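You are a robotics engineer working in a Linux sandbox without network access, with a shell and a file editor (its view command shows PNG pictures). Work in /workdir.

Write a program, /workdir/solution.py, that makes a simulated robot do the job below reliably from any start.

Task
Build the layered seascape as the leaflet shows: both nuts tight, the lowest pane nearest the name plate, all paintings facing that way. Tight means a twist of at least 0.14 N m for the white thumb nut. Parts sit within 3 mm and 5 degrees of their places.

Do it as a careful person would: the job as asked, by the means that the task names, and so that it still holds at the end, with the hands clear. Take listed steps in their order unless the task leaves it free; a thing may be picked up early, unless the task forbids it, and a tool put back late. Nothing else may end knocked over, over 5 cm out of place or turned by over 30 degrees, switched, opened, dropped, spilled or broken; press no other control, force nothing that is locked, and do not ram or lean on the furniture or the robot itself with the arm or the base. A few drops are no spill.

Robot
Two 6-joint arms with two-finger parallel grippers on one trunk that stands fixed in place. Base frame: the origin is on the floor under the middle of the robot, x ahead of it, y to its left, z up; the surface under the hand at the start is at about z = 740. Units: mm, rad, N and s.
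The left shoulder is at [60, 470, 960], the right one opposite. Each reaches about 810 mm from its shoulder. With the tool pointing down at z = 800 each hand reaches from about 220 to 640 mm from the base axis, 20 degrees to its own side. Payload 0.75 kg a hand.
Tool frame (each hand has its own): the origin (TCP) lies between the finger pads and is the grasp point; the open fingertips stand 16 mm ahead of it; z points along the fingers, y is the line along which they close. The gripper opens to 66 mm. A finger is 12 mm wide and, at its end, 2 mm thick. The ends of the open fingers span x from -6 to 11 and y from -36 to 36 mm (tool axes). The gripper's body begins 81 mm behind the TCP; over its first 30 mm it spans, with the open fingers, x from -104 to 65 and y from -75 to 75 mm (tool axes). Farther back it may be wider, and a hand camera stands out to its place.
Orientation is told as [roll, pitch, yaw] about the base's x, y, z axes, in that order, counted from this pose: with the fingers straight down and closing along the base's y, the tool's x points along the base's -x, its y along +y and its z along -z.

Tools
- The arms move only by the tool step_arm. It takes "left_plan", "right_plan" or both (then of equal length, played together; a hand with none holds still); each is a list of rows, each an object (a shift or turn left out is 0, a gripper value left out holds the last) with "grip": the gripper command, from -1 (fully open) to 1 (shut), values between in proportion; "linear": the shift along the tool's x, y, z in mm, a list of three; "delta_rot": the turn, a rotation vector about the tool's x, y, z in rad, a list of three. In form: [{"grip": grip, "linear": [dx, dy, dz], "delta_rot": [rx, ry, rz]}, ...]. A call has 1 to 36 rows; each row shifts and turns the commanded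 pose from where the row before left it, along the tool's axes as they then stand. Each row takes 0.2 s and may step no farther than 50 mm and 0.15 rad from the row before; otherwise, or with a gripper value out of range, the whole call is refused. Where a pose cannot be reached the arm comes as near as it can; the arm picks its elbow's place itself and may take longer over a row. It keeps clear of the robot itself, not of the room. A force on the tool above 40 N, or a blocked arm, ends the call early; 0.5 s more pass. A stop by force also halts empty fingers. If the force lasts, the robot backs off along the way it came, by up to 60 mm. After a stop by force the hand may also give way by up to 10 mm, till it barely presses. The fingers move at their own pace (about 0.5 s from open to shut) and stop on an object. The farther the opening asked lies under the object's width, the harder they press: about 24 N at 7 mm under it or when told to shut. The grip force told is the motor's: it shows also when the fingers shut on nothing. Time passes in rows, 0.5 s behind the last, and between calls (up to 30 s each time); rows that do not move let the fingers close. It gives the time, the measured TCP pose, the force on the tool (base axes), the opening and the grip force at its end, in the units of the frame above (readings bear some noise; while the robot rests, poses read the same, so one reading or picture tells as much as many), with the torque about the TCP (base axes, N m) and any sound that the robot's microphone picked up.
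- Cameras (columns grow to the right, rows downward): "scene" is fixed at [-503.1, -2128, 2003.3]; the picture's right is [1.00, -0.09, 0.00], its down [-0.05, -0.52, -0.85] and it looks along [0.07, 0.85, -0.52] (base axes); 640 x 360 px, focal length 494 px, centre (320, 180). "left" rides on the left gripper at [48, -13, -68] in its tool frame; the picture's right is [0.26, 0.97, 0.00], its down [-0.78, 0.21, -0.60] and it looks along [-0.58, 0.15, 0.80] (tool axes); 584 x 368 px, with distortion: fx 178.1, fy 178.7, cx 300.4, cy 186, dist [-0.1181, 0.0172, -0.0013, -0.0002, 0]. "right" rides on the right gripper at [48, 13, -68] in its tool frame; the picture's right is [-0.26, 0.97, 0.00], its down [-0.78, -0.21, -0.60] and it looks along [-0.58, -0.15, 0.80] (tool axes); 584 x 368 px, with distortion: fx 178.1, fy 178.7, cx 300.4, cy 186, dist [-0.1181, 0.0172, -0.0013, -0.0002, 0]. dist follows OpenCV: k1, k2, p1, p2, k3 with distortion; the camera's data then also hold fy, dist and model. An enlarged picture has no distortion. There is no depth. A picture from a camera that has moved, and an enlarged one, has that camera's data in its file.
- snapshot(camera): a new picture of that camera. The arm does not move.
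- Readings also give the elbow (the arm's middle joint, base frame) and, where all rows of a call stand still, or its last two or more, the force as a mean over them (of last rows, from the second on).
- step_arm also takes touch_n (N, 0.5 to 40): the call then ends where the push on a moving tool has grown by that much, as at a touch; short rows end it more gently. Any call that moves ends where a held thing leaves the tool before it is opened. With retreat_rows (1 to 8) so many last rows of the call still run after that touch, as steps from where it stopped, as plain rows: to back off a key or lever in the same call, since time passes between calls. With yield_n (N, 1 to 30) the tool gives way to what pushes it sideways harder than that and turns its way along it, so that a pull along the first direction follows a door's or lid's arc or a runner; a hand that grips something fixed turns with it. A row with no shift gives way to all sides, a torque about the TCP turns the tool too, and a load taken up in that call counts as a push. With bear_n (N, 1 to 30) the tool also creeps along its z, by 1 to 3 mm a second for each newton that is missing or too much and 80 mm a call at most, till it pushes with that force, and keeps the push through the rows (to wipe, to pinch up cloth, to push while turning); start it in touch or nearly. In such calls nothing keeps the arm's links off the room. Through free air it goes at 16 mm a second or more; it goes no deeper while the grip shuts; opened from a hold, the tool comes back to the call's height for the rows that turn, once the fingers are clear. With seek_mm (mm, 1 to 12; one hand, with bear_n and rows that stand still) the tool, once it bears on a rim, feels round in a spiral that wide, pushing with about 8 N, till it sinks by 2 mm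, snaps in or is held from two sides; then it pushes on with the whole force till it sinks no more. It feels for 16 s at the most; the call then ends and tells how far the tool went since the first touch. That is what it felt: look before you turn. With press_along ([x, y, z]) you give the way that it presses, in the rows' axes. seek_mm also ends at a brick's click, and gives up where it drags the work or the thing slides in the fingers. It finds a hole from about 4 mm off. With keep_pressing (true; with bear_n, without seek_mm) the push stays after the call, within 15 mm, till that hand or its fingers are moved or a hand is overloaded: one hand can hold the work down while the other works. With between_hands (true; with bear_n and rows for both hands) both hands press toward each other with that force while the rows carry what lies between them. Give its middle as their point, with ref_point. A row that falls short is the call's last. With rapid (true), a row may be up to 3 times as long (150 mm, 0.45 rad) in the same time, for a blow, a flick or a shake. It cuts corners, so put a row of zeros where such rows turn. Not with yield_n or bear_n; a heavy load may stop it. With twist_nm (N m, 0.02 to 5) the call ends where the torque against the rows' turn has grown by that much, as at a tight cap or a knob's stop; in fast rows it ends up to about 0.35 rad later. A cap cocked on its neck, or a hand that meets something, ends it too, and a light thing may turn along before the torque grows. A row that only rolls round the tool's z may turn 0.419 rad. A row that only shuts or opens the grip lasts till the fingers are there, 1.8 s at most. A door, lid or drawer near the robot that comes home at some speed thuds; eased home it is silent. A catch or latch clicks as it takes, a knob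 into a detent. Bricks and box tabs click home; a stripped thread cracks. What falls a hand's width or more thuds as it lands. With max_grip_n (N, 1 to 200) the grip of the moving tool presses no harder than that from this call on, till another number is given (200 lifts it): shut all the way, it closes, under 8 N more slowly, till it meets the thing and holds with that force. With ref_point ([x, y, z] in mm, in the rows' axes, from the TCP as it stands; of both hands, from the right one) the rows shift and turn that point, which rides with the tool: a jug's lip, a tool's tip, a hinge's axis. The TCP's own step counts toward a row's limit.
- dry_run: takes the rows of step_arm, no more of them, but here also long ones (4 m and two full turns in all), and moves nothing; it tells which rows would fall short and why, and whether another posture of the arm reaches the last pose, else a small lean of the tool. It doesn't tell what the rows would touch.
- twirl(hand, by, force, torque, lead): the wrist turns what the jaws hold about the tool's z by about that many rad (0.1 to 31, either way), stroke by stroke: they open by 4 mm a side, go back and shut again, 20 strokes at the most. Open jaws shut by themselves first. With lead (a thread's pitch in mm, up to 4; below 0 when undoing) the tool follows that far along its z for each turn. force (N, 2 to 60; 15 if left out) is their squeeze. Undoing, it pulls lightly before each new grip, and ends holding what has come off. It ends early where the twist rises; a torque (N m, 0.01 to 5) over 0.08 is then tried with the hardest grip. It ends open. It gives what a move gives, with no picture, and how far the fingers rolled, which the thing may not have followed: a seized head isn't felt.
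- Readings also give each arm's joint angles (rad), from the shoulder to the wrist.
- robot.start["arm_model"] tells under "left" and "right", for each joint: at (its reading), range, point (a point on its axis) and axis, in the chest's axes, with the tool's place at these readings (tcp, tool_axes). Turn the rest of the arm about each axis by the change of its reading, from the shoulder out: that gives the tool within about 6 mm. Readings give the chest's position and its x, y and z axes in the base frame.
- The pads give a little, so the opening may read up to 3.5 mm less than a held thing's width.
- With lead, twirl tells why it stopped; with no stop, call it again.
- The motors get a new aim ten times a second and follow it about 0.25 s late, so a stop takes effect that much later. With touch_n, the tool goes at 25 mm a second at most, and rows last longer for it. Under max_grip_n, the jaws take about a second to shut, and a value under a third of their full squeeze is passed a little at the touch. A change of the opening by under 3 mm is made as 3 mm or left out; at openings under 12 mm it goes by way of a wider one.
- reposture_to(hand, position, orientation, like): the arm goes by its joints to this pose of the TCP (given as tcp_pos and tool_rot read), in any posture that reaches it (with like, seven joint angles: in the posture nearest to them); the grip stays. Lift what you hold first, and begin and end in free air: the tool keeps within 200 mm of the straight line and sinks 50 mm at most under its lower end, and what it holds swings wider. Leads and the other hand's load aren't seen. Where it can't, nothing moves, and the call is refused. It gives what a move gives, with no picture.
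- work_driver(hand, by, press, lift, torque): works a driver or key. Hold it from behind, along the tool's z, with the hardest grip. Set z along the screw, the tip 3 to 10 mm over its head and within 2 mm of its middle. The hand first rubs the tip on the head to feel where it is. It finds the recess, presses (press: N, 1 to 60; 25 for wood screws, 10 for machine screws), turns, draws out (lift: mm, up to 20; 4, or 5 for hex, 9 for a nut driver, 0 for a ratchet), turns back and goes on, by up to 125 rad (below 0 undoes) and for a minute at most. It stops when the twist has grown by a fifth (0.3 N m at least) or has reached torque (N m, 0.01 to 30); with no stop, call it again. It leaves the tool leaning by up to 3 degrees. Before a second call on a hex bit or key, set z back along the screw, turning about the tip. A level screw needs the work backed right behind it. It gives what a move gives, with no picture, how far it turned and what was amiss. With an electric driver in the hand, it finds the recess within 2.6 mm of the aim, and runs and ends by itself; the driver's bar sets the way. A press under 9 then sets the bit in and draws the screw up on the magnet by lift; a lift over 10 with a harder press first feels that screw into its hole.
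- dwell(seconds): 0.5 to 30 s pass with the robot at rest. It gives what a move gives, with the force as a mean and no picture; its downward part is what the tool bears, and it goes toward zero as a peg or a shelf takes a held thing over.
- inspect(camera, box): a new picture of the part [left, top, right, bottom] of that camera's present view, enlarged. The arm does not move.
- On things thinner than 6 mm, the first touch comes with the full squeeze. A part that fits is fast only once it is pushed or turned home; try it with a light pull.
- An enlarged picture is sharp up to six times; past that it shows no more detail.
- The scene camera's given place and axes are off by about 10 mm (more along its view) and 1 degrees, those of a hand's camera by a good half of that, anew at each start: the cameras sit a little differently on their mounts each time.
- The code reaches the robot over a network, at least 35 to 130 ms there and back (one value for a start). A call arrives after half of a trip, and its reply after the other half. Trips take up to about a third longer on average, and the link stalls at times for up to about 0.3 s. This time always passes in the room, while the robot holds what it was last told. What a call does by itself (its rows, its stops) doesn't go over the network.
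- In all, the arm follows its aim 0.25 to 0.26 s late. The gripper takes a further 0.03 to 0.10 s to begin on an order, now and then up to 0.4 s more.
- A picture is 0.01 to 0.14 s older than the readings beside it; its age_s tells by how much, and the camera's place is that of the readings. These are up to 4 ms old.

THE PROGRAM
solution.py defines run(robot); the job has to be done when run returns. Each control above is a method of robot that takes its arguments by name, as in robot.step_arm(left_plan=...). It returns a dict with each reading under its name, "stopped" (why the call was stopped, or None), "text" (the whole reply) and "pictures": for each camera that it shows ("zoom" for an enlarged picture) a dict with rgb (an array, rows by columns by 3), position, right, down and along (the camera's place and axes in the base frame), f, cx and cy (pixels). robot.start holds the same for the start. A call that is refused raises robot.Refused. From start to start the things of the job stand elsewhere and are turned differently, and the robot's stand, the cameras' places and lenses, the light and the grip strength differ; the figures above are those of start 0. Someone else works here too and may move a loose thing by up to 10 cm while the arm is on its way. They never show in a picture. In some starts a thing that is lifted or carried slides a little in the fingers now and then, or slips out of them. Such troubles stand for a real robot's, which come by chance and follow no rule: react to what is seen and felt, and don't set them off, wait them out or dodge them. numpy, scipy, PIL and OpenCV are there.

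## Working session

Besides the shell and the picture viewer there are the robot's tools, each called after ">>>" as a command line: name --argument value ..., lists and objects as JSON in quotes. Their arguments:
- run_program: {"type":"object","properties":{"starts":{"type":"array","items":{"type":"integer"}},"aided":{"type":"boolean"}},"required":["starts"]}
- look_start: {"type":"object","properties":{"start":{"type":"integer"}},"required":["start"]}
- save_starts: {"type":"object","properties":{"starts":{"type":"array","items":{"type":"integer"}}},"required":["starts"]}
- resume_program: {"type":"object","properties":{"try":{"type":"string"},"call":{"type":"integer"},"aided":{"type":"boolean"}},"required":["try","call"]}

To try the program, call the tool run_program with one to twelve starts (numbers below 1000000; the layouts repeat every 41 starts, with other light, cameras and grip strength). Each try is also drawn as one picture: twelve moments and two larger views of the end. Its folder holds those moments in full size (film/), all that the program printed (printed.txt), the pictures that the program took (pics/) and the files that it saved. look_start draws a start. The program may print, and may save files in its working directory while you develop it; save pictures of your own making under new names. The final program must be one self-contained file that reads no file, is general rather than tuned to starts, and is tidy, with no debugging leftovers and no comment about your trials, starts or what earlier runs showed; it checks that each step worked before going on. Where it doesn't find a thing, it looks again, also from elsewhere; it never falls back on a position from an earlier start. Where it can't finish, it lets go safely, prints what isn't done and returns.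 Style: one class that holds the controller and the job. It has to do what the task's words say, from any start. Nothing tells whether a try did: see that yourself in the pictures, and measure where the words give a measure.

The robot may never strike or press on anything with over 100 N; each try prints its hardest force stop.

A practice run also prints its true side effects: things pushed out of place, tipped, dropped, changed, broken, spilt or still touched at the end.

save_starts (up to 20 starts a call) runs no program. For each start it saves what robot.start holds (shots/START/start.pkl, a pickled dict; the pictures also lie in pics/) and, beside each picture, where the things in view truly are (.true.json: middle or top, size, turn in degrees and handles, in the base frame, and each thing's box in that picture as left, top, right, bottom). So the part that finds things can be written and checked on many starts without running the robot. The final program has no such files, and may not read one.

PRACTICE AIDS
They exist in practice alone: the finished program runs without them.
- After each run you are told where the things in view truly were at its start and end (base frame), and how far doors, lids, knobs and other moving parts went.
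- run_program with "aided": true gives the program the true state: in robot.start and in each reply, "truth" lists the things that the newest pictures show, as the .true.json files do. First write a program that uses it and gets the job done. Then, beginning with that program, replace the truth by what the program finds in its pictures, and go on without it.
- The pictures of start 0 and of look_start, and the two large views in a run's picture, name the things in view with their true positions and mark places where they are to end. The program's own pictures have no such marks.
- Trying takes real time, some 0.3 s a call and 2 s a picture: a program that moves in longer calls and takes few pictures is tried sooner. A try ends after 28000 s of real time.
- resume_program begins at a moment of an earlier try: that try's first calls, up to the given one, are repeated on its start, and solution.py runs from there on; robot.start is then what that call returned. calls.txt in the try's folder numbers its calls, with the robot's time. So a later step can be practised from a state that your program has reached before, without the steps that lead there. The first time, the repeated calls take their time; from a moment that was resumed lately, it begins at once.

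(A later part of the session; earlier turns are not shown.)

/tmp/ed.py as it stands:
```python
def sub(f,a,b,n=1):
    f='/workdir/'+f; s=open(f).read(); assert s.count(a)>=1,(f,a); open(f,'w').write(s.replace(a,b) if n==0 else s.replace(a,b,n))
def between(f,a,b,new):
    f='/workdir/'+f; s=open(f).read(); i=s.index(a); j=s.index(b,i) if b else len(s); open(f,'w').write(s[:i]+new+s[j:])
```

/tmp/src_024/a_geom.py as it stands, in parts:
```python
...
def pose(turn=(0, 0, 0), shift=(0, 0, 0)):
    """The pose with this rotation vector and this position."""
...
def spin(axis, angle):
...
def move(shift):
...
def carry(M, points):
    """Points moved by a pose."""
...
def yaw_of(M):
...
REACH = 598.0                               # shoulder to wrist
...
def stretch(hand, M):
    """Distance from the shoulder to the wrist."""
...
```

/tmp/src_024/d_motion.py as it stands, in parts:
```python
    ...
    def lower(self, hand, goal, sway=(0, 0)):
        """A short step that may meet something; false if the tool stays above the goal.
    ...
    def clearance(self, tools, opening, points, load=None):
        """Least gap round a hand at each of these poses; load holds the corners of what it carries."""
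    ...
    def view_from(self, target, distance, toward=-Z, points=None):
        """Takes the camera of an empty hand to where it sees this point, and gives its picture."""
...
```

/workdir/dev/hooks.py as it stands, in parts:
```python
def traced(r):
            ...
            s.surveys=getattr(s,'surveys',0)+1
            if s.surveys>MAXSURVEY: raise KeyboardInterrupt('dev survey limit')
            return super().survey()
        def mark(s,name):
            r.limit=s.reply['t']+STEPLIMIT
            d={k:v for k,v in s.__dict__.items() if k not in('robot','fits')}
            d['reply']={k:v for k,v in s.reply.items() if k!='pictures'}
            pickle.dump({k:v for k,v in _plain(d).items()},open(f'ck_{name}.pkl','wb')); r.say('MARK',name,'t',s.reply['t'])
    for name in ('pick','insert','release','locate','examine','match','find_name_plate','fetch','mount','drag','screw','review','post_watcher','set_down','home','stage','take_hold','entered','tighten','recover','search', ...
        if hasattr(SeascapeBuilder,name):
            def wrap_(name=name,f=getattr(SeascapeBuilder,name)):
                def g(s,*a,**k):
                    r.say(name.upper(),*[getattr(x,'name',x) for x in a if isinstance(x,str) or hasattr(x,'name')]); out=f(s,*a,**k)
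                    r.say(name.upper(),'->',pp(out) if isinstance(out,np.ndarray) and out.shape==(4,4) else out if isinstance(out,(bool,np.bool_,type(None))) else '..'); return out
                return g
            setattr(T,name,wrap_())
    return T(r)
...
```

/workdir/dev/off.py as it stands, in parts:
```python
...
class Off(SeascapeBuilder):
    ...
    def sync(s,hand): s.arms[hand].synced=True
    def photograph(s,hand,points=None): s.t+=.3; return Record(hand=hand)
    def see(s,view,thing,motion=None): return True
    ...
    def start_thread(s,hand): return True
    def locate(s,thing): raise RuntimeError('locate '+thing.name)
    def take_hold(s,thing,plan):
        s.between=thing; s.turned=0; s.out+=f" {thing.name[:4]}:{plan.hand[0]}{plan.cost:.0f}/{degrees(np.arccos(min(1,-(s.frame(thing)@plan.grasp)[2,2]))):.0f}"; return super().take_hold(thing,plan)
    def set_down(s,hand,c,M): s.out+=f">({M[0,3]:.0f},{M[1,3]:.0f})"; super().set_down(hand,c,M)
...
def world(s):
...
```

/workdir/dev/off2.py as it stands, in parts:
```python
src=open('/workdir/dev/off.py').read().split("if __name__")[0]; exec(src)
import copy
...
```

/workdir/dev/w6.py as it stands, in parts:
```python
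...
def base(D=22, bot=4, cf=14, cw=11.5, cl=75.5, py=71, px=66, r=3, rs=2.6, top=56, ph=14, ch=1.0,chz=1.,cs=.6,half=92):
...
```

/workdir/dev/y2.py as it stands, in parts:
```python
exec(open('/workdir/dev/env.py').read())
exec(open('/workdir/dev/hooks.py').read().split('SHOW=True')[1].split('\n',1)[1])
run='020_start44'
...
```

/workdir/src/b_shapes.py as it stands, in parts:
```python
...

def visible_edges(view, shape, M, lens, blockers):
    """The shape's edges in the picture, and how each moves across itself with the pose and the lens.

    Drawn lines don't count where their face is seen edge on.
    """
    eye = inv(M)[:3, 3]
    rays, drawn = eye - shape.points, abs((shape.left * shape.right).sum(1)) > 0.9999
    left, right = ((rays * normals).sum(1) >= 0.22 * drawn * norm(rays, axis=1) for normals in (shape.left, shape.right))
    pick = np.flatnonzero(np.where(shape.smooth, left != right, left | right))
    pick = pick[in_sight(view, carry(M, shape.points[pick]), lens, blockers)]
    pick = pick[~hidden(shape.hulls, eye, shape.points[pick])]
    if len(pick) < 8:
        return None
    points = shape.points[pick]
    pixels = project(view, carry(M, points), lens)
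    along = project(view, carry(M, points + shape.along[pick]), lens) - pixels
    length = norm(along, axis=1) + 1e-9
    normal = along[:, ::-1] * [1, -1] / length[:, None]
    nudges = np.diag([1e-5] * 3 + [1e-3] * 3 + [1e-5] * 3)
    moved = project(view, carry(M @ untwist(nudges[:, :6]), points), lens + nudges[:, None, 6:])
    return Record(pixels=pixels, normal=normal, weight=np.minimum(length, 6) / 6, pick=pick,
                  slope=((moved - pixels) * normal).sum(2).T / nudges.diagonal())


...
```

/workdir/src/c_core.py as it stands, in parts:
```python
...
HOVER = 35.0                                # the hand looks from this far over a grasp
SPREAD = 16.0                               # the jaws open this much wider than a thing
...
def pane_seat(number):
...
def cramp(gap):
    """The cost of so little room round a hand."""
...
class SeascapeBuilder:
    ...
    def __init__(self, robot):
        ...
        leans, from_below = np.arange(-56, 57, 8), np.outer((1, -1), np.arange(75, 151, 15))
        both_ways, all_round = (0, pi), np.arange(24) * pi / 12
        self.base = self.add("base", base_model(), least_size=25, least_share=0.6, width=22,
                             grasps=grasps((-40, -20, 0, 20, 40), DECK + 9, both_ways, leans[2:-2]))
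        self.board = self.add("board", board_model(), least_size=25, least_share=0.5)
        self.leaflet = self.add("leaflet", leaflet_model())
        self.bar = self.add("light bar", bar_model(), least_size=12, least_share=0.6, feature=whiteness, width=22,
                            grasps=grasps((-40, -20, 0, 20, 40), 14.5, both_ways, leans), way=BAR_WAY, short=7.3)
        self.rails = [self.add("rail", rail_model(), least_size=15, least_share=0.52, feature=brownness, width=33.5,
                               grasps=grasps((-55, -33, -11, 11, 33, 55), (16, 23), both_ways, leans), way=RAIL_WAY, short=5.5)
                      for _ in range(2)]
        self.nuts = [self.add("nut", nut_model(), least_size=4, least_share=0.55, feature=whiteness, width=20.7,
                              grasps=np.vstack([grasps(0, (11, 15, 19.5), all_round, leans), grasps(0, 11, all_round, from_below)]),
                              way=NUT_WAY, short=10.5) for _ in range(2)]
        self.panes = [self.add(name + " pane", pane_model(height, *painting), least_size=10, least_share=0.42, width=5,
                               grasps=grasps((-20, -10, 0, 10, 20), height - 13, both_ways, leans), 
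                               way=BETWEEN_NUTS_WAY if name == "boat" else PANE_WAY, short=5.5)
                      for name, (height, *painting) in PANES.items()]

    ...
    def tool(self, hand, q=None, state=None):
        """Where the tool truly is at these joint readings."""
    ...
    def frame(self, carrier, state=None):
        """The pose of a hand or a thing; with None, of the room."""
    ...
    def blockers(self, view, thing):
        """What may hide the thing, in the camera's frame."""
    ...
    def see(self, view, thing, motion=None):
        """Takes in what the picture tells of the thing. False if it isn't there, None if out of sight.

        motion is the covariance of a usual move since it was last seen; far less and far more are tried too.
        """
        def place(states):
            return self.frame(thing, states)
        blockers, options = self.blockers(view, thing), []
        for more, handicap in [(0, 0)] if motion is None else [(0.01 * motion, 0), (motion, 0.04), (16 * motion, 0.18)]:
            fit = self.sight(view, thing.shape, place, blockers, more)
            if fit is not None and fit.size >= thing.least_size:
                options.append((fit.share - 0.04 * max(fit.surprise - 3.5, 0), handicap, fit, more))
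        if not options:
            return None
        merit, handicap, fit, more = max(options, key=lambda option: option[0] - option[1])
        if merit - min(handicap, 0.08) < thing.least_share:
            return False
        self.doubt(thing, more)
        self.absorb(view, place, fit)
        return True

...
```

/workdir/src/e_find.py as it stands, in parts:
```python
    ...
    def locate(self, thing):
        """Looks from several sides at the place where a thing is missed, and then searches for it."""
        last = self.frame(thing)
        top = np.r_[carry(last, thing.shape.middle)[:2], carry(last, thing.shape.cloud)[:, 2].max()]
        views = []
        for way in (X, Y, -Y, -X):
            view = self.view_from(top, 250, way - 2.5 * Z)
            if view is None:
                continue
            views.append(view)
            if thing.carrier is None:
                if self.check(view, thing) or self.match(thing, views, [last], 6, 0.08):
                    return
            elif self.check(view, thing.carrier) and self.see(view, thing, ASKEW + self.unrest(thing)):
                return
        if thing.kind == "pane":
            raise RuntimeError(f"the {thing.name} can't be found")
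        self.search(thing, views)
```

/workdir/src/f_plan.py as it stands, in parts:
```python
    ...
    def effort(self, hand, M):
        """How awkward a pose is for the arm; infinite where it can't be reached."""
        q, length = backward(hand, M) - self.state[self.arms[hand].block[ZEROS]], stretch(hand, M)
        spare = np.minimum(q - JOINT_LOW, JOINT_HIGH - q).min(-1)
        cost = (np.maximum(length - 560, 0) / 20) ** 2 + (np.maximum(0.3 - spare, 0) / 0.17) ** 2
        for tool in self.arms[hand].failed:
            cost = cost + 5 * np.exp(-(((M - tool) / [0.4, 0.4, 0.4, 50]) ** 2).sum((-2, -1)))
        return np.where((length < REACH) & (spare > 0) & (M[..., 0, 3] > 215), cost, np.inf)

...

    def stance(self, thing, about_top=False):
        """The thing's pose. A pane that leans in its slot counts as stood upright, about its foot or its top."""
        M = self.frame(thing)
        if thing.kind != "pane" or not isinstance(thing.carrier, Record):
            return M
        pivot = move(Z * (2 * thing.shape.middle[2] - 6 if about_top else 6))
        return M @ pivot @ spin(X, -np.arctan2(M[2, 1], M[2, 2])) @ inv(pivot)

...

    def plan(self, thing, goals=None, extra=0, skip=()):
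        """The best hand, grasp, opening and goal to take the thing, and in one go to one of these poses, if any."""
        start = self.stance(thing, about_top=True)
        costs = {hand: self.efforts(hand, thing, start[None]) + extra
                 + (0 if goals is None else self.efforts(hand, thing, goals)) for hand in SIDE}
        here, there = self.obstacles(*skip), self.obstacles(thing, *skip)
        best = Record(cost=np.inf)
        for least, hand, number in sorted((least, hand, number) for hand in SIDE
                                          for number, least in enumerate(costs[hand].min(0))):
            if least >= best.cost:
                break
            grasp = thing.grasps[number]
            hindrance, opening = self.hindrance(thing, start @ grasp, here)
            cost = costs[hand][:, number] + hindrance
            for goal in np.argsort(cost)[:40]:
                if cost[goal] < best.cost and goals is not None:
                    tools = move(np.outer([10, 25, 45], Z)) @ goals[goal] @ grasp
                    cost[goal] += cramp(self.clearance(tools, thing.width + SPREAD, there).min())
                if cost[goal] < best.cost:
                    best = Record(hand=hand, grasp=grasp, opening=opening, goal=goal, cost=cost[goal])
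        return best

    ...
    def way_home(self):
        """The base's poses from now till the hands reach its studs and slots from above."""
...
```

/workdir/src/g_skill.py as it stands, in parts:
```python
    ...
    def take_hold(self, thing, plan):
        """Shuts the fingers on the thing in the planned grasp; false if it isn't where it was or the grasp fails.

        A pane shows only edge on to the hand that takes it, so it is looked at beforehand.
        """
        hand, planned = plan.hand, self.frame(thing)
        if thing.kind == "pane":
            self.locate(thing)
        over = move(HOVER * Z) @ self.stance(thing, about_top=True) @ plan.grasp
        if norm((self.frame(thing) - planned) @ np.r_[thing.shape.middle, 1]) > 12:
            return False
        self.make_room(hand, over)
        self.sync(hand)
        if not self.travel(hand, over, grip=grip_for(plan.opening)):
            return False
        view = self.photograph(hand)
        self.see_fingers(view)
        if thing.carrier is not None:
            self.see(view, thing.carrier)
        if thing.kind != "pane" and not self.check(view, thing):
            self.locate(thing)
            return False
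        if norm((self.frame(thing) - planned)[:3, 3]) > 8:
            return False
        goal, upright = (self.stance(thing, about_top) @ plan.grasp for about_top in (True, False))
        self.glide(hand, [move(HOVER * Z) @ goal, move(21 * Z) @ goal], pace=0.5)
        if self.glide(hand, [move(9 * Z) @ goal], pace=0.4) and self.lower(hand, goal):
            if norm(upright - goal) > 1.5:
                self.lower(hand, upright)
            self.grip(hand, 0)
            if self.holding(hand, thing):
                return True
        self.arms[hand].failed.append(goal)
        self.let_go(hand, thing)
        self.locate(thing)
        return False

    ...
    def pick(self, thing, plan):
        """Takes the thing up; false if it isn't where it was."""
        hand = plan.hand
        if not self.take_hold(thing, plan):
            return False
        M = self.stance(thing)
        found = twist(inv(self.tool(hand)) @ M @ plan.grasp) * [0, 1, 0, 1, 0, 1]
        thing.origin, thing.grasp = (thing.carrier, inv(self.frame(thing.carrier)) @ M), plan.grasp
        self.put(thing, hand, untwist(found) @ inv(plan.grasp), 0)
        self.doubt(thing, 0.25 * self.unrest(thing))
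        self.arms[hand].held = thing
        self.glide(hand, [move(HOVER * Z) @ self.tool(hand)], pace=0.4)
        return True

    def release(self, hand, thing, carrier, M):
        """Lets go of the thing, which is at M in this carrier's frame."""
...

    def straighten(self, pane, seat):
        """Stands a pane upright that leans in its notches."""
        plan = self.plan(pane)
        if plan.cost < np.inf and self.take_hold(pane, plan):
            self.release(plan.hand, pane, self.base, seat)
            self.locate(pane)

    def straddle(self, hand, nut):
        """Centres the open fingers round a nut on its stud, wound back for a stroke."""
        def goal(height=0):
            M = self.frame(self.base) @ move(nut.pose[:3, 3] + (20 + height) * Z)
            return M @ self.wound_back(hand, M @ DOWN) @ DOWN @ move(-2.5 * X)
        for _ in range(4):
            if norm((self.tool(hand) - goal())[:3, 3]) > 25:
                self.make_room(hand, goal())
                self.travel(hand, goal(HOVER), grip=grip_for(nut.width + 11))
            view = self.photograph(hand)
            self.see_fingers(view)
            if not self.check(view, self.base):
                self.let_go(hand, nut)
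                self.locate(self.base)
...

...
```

View /tmp/m.png

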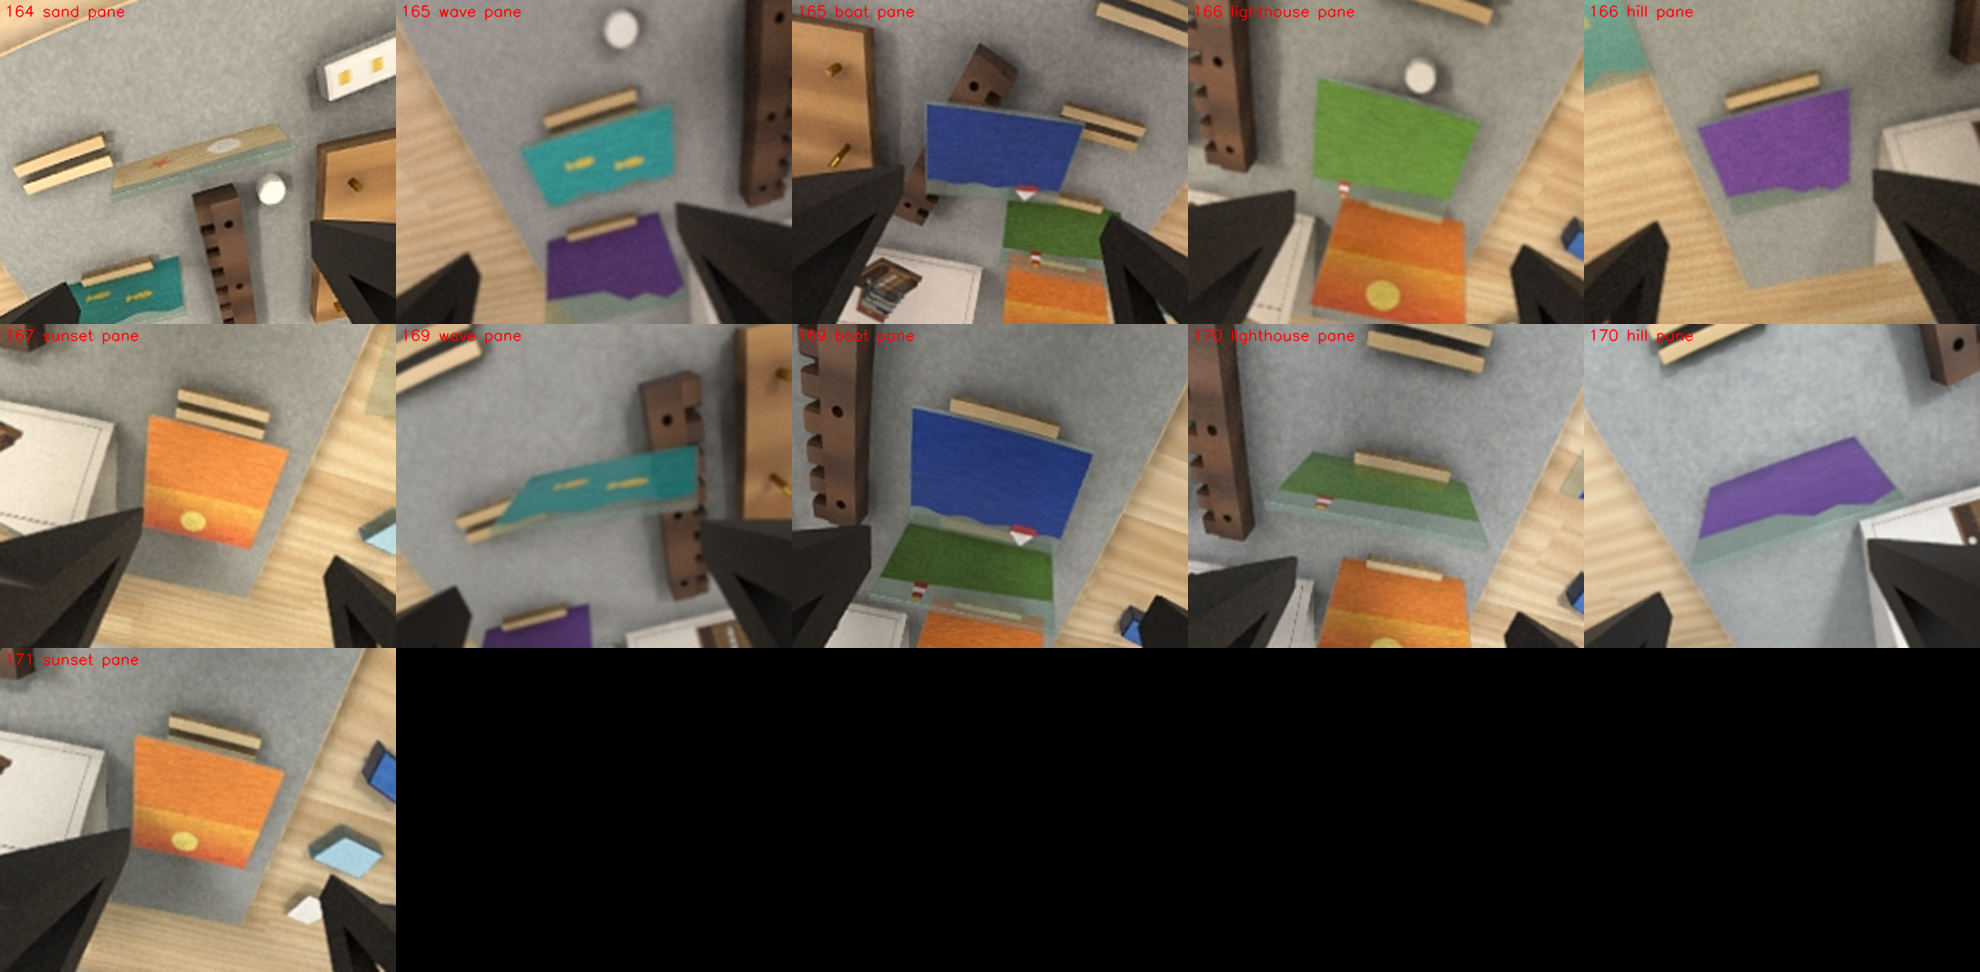

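```bash
cd /workdir && python3 - <<'E'
exec(open('/tmp/ed.py').read())
sub('src/b_shapes.py','''def visible_edges(''','''def edge_on(pane, M):
    """Whether a pane at M in the camera's frame shows too little of its face to tell it from other edges."""
    ray = carry(M, pane.middle)
    return abs(ray @ M[:3, 1]) < 0.27 * norm(ray)


def visible_edges(''')
sub('src/c_core.py','''        blockers, options = self.blockers(view, thing), []
''','''        blockers, options = self.blockers(view, thing), []
        loose_pane = thing.kind == "pane" and thing.carrier != view.hand
''')
sub('src/c_core.py','''            if fit is not None and fit.size >= thing.least_size:
                options.append''','''            if fit is not None and fit.size >= thing.least_size and not (loose_pane and edge_on(thing.shape, fit.pose)):
                options.append''')
sub('src/c_core.py','least_size=10, least_share=0.42','least_size=15, least_share=0.5')
sub('src/e_find.py','''        for way in (X, Y, -Y, -X):
            view = self.view_from(top, 250, way - 2.5 * Z)
''','''        ways, steep = ((Y, -Y, Y + X, Y - X), 1.5) if thing.kind == "pane" else ((X, Y, -Y, -X), 2.5)
        for way in carry(spin(Z, yaw_of(last) * (thing.kind == "pane")), ways):
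            view = self.view_from(top, 250, way - steep * Z)
''')
sub('dev/off.py',"def locate(s,thing): raise RuntimeError('locate '+thing.name)","""def locate(s,thing):
        if thing.kind!='pane': raise RuntimeError('locate '+thing.name)
        super().locate(thing); M=s.frame(thing); c=carry(inv(M),(s.tool(s.looker)@s.arms[s.looker].wide.mount)[:3,3])-thing.shape.middle; s.out+=f' <{s.looker[0]}{degrees(np.arcsin(c[1]/norm(c))):.0f},{norm(c):.0f}>'""")
sub('dev/off.py',"s.t+=.3; return","s.t+=.3; s.looker=hand; return")
sub('dev/hooks.py',"'search','make_way')","'search','make_way','straighten')")
E
export OMP_NUM_THREADS=1; python3 dev/off.py 0 9 10 14 & python3 dev/off.py 2 17 38 24; wait
```

```text
0  ligh:l2/24 rail:l0/16 rail:r4/16>(355,-30) rail:r1/32 nut:r0/8>(355,-150) nut:l1/8>(355,170) home(427,15) base:l1/40 nut:r0/0 nut:l0/0 sand:r-0/8 <r-31,271> surf:l0/8 <l-30,276> wave:r0/16 <r-30,281> boat:l0/16 <l-29,287> ligh:l0/16 <l-28,292> hill:r3/32 <r-30,296> suns:l7/48 <l-27,302> sim 812 cpu 11
9  ligh:l-0/8 rail:l0/8 rail:l2/32 nut:l0/8>(303,272) nut:l1/8>(382,275) home(381,90) base:l-0/8 nut:l0/0 nut:l0/0 sand:r-0/16 <r-31,271> surf:l0/0 <l-30,276> wave:r0/24 <r-30,281> boat:l0/0 <l-31,286> ligh:l0/0 <l-28,292> hill:r2/40 <r-30,296> suns:l0/8 <l-27,302> sim 747 cpu 11
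2  ligh:l0/16 rail:l0/8 rail:r0/24 nut:l1/32>(298,-138) nut:l11/0>(298,182) home(400,27) base:l0/16 nut:r0/0 nut:l0/0 sand:r-0/8 <r-31,271> surf:l0/0 <l-30,276> wave:r0/16 <r-30,281> boat:l0/8 <l-29,287> ligh:l0/8 <l-28,292> hill:r1/24 <r-30,296> suns:l0/24 <l-29,301> sim 771 cpu 34
10  ligh:l3/24 rail:l0/16 rail:r1/24 hill:r1/32 <r-26,298> <r-28,297> WAY nut:r19/40 !gap-3r@[ 638. -275.  848.]15/20>(348,-158) home(423,6) base:l1/40 nut:l0/0 nut:r0/0 sand:r-0/8 <r-33,271> surf:l0/8 <l-30,276> wave:r0/16 <r-30,281> boat:l0/16 <l-29,287> ligh:l0/16 <l-28,292> hill:r1/24 <r-30,296> suns:l10/56 <l-27,302> sim 772 cpu 17
17  ligh:l-0/8 rail:l0/24 rail:l3/40 nut:r4/24>(284,-113) nut:l0/16>(259,247) home(375,54) base:l-0/8 nut:r0/0 nut:l0/0 sand:r-0/8 <r-30,271> surf:l0/0 <l-30,276> wave:r0/16 <r-30,281> boat:l0/0 <l-28,287> ligh:l0/0 <l-30,291> hill:r1/32 <r-28,297> suns:l0/8 <l-29,301> sim 742 cpu 13
14  ligh:l1/32 rail:l0/16 rail:r12/8>(343,-75) rail:r1/24 nut:l3/32>(343,-115) home(430,10) base:l1/32 nut:r0/0 nut:l0/0 sand:r-0/8 <r-31,271> surf:l0/8 <l-30,276> wave:r0/16 <r-30,281> boat:l0/16 <l-29,287> ligh:l0/16 <l-28,292> hill:r1/32 <r-30,296> suns:l4/40 <l-27,302> sim 777 cpu 15
38  ligh:r1/16 rail:l0/16 rail:r0/8 nut:l5/42>(299,149) home(386,14) base:r0/24 nut:r0/0 nut:l0/0 sand:r-0/8 <r-31,271> surf:l0/0 <l-30,276> wave:r0/8 <r-30,281> boat:l0/8 <l-29,287> ligh:l0/8 <l-28,292> hill:r0/24 <r-30,296> suns:l0/24 <l-29,301> sim 747 cpu 9
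24  ligh:l9/40 rail:l0/24 rail:r1/24>(435,-110) rail:r0/8 nut:r0/8>(355,-150) nut:l1/0>(435,370) home(455,75) base:l-0/8 base:l0/0 base:l0/0 base:l0/0 home(427,15) base:l0/16 nut:r0/0 nut:l0/0 sand:r-0/8 <r-31,271> surf:l0/16 <l-30,276> wave:r0/16 <r-30,281> boat:l0/16 <l-29,287> ligh:l0/16 <l-28,292> hill:r3/40 <r-28,297> suns:l7/48 <l-29,301> sim 833 cpu 17
```

```bash
cd /workdir && python3 - <<'E'
exec(open('/tmp/ed.py').read())
sub('src/e_find.py','''        ways, steep = ((Y, -Y, Y + X, Y - X), 1.5) if thing.kind == "pane" else ((X, Y, -Y, -X), 2.5)
        for way in carry(spin(Z, yaw_of(last) * (thing.kind == "pane")), ways):
            view = self.view_from(top, 250, way - steep * Z)
''','''        ways, distance = np.array([X, Y, -Y, -X]) - 2.5 * Z, 250
        if thing.kind == "pane":
            ways, distance = carry(spin(Z, yaw_of(last)), np.array([Y, -Y, Y + X, Y - X]) - 1.5 * Z), 190
        for way in ways:
            view = self.view_from(top, distance, way)
''')
E
cat > /tmp/sun.py <<'E'
exec(open('/workdir/dev/off.py').read().split("if __name__")[0])
for s in map(int,sys.argv[1:]):
    B=world(s); out=[]
    for t in [B.bar]+B.rails+B.nuts: t.pose=None
    B.base.pose=B.way_home()[-1]
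    for p in B.panes[:5]: p.pose=None
    for k in(5,6):
        p=B.panes[k]; rest=p.pose
        for l in(0,-.09):
            p.pose=rest@move(6*Z)@spin(X,l)@move(-6*Z); pl=B.plan(p,B.base.pose@pane_seat(k)[None])
            out.append('inf' if pl.cost==np.inf else f"{pl.cost:.0f}/{stretch(pl.hand,move(HOVER*Z)@B.stance(p,True)@pl.grasp):.0f}/{degrees(np.arccos(-pl.grasp[2,2])):.0f}")
    print(s,*out,end=' | ',flush=True)
E
export OMP_NUM_THREADS=1; python3 /tmp/sun.py $(seq 0 19) > /tmp/a.txt & python3 /tmp/sun.py $(seq 20 39) > /tmp/b.txt; wait; cat /tmp/a.txt /tmp/b.txt
```

```text
0 2/580/40 4/587/40 6/596/48 inf | 1 3/586/40 5/594/40 4/591/40 7/597/48 | 2 0/532/32 1/541/32 0/551/24 1/560/24 | 3 0/537/24 1/546/24 0/551/24 1/561/24 | 4 1/567/40 2/576/40 8/598/56 inf | 5 3/586/40 5/594/40 4/592/40 8/596/56 | 6 3/584/40 5/593/40 0/555/24 1/564/24 | 7 2/579/40 4/588/40 2/584/40 5/594/40 | 8 0/536/24 1/545/24 0/566/24 1/568/32 | 9 1/570/40 3/570/48 -0/551/8 0/561/8 | 10 1/573/32 2/575/40 8/598/56 inf | 11 0/537/24 1/545/24 0/552/24 1/562/24 | 12 2/580/40 4/587/40 6/596/48 inf | 13 1/569/32 2/573/40 3/586/40 5/596/40 | 14 1/572/32 2/576/40 3/587/40 6/597/40 | 15 2/583/40 5/590/40 3/587/40 6/597/40 | 16 0/553/24 1/562/24 0/563/24 1/564/32 | 17 1/554/32 1/562/32 -0/503/8 0/512/8 | 18 -0/530/16 1/538/16 0/560/32 1/570/32 | 19 0/536/24 1/545/24 0/566/24 1/568/32 | 20 1/554/40 2/562/40 -0/549/8 0/558/8 | 21 -0/535/16 1/544/16 0/564/24 1/566/32 | 22 0/556/24 1/564/24 0/543/24 1/552/24 | 23 0/548/32 1/557/32 0/551/24 1/560/24 | 24 2/580/40 4/587/40 6/596/48 inf | 25 0/540/24 1/549/24 0/558/24 1/568/24 | 26 2/576/40 3/584/40 5/596/40 inf | 27 0/537/24 1/545/24 0/552/24 1/562/24 | 28 0/547/32 1/555/32 -0/504/8 0/514/8 | 29 0/536/24 1/545/24 0/566/24 1/568/32 | 30 0/486/24 1/495/24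 1/499/48 2/512/40 | 31 0/529/24 1/537/24 -0/510/16 1/519/16 | 32 3/586/40 6/595/40 5/593/48 inf | 33 0/534/24 1/542/24 0/558/32 1/567/32 | 34 0/539/24 1/547/24 0/556/24 1/565/24 | 35 2/577/40 3/586/40 6/595/48 inf | 36 2/576/40 3/584/40 4/594/40 inf | 37 2/577/40 3/584/40 5/596/40 inf | 38 0/529/24 1/537/24 0/563/24 1/572/24 | 39 2/580/40 4/588/40 6/597/48 inf | 
```

```bash
cd /workdir && python3 - <<'E'
exec(open('/tmp/ed.py').read())
between('src/f_plan.py','    def stance(self','    def plan(self','''    def stance(self, thing):
        """The thing's pose. A pane that leans in its slot counts as upright, as the closing fingers will make it."""
        M = self.frame(thing)
        if thing.kind == "pane" and isinstance(thing.carrier, Record):
            M = M @ move(6 * Z) @ spin(X, -np.arctan2(M[2, 1], M[2, 2])) @ move(-6 * Z)
        return M

    def hindrance(self, thing, tool, points):
        """The cost of what stands round a grasp, and the opening for it: where room is short, the fingers open less."""
        tools, best = move(np.outer([0, 15, HOVER], Z)) @ tool, (np.inf, None)
        for spread in (2 * SPREAD,) * (thing.kind == "pane") + (SPREAD, SPREAD / 2):
            cost = cramp(self.clearance(tools, thing.width + spread, points).min())
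            if cost < best[0]:
                best = cost, thing.width + spread
            if cost == 0:
                break
        return best

''')
sub('src/f_plan.py','self.stance(thing, about_top=True)','self.stance(thing)')
sub('src/g_skill.py','''        hand, planned = plan.hand, self.frame(thing)
        if thing.kind == "pane":
            self.locate(thing)
        over = move(HOVER * Z) @ self.stance(thing, about_top=True) @ plan.grasp
        if norm((self.frame(thing) - planned) @ np.r_[thing.shape.middle, 1]) > 12:
            return False
''','''        hand, planned = plan.hand, self.stance(thing)
        if thing.kind == "pane":
            self.locate(thing)
        if norm((self.stance(thing) - planned)[:3, 3]) > 8:
            return False
        over = move(HOVER * Z) @ self.stance(thing) @ plan.grasp
''')
sub('src/g_skill.py','''        if norm((self.frame(thing) - planned)[:3, 3]) > 8:
            return False
        goal, upright = (self.stance(thing, about_top) @ plan.grasp for about_top in (True, False))
''','''        if norm((self.stance(thing) - planned)[:3, 3]) > 8:
            return False
        goal = self.stance(thing) @ plan.grasp
''')
sub('src/g_skill.py','''            if norm(upright - goal) > 1.5:
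                self.lower(hand, upright)
''','')
between('src/g_skill.py','    def straighten(self','    def straddle(','''    def straighten(self, pane, seat):
        """Stands a pane upright that leans in its notches; the fingertips stay above the pane before it."""
        plan = self.plan(pane, skip=self.panes)
        if plan.cost < np.inf:
            plan.grasp = move(11 * Z) @ plan.grasp
            if self.take_hold(pane, plan):
                self.release(plan.hand, pane, self.base, seat)
                self.locate(pane)

''')
E
sed -i 's/B.stance(p,True)/B.stance(p)/; s/{pl.cost:.0f}\//{pl.cost:.0f}\/o{pl.opening:.0f}\//' /tmp/sun.py
export OMP_NUM_THREADS=1; python3 /tmp/sun.py 0 4 10 12 26 32 30 > /tmp/a.txt & python3 dev/off.py 0 10 > /tmp/b.txt; wait; cat /tmp/a.txt; echo; cat /tmp/b.txt
```

```text
0 2/o37/580/40 2/o37/580/40 6/o37/596/48 7/o37/596/48 | 4 1/o37/567/40 1/o37/572/32 8/o37/598/56 9/o37/598/56 | 10 1/o37/573/32 1/o37/573/32 8/o37/598/56 9/o37/598/56 | 12 2/o37/580/40 2/o37/580/40 6/o37/596/48 7/o37/596/48 | 26 2/o37/576/40 2/o37/576/40 5/o37/596/40 6/o37/596/40 | 32 3/o37/586/40 3/o37/586/40 5/o37/593/48 6/o37/594/48 | 30 0/o37/486/24 1/o37/486/24 1/o37/499/48 3/o37/503/40 | 
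0  ligh:l2/24 rail:l0/16 rail:r4/16>(355,-30) rail:r1/32 nut:r0/8>(355,-150) nut:l1/8>(355,170) home(427,15) base:l1/40 nut:r0/0 nut:l0/0 sand:r-0/8 <r-30,211> surf:l0/8 <l-29,216> wave:r0/16 <r-28,222> boat:l0/16 <l-28,227> ligh:l0/16 <l-27,232> hill:r3/32 <r-28,237> suns:l7/48 <l-26,243> sim 813 cpu 13
10  ligh:l3/24 rail:l0/16 rail:r1/24 hill:r1/32 <r-24,239> <r-26,238> WAY nut:r19/40 !gap-4r@[ 641. -274.  835.]16/21>(348,-158) home(423,6) base:l1/40 nut:l0/0 nut:r0/0 sand:r-0/8 <r-32,211> surf:l0/8 <l-29,216> wave:r0/16 <r-28,222> boat:l0/16 <l-28,227> ligh:l0/16 <l-27,232> hill:r1/24 <r-28,237> suns:l10/56 <l-26,243> sim 771 cpu 18
```

```bash
cd /workdir && python3 - <<'E'
exec(open('/tmp/ed.py').read())
sub('src/f_plan.py','(length < REACH) &','(length < REACH + 4) &')
E
echo '{"to":"sunset"}' > cfg.json; ./mk.sh j1
```

```text
1975 solution.py
```

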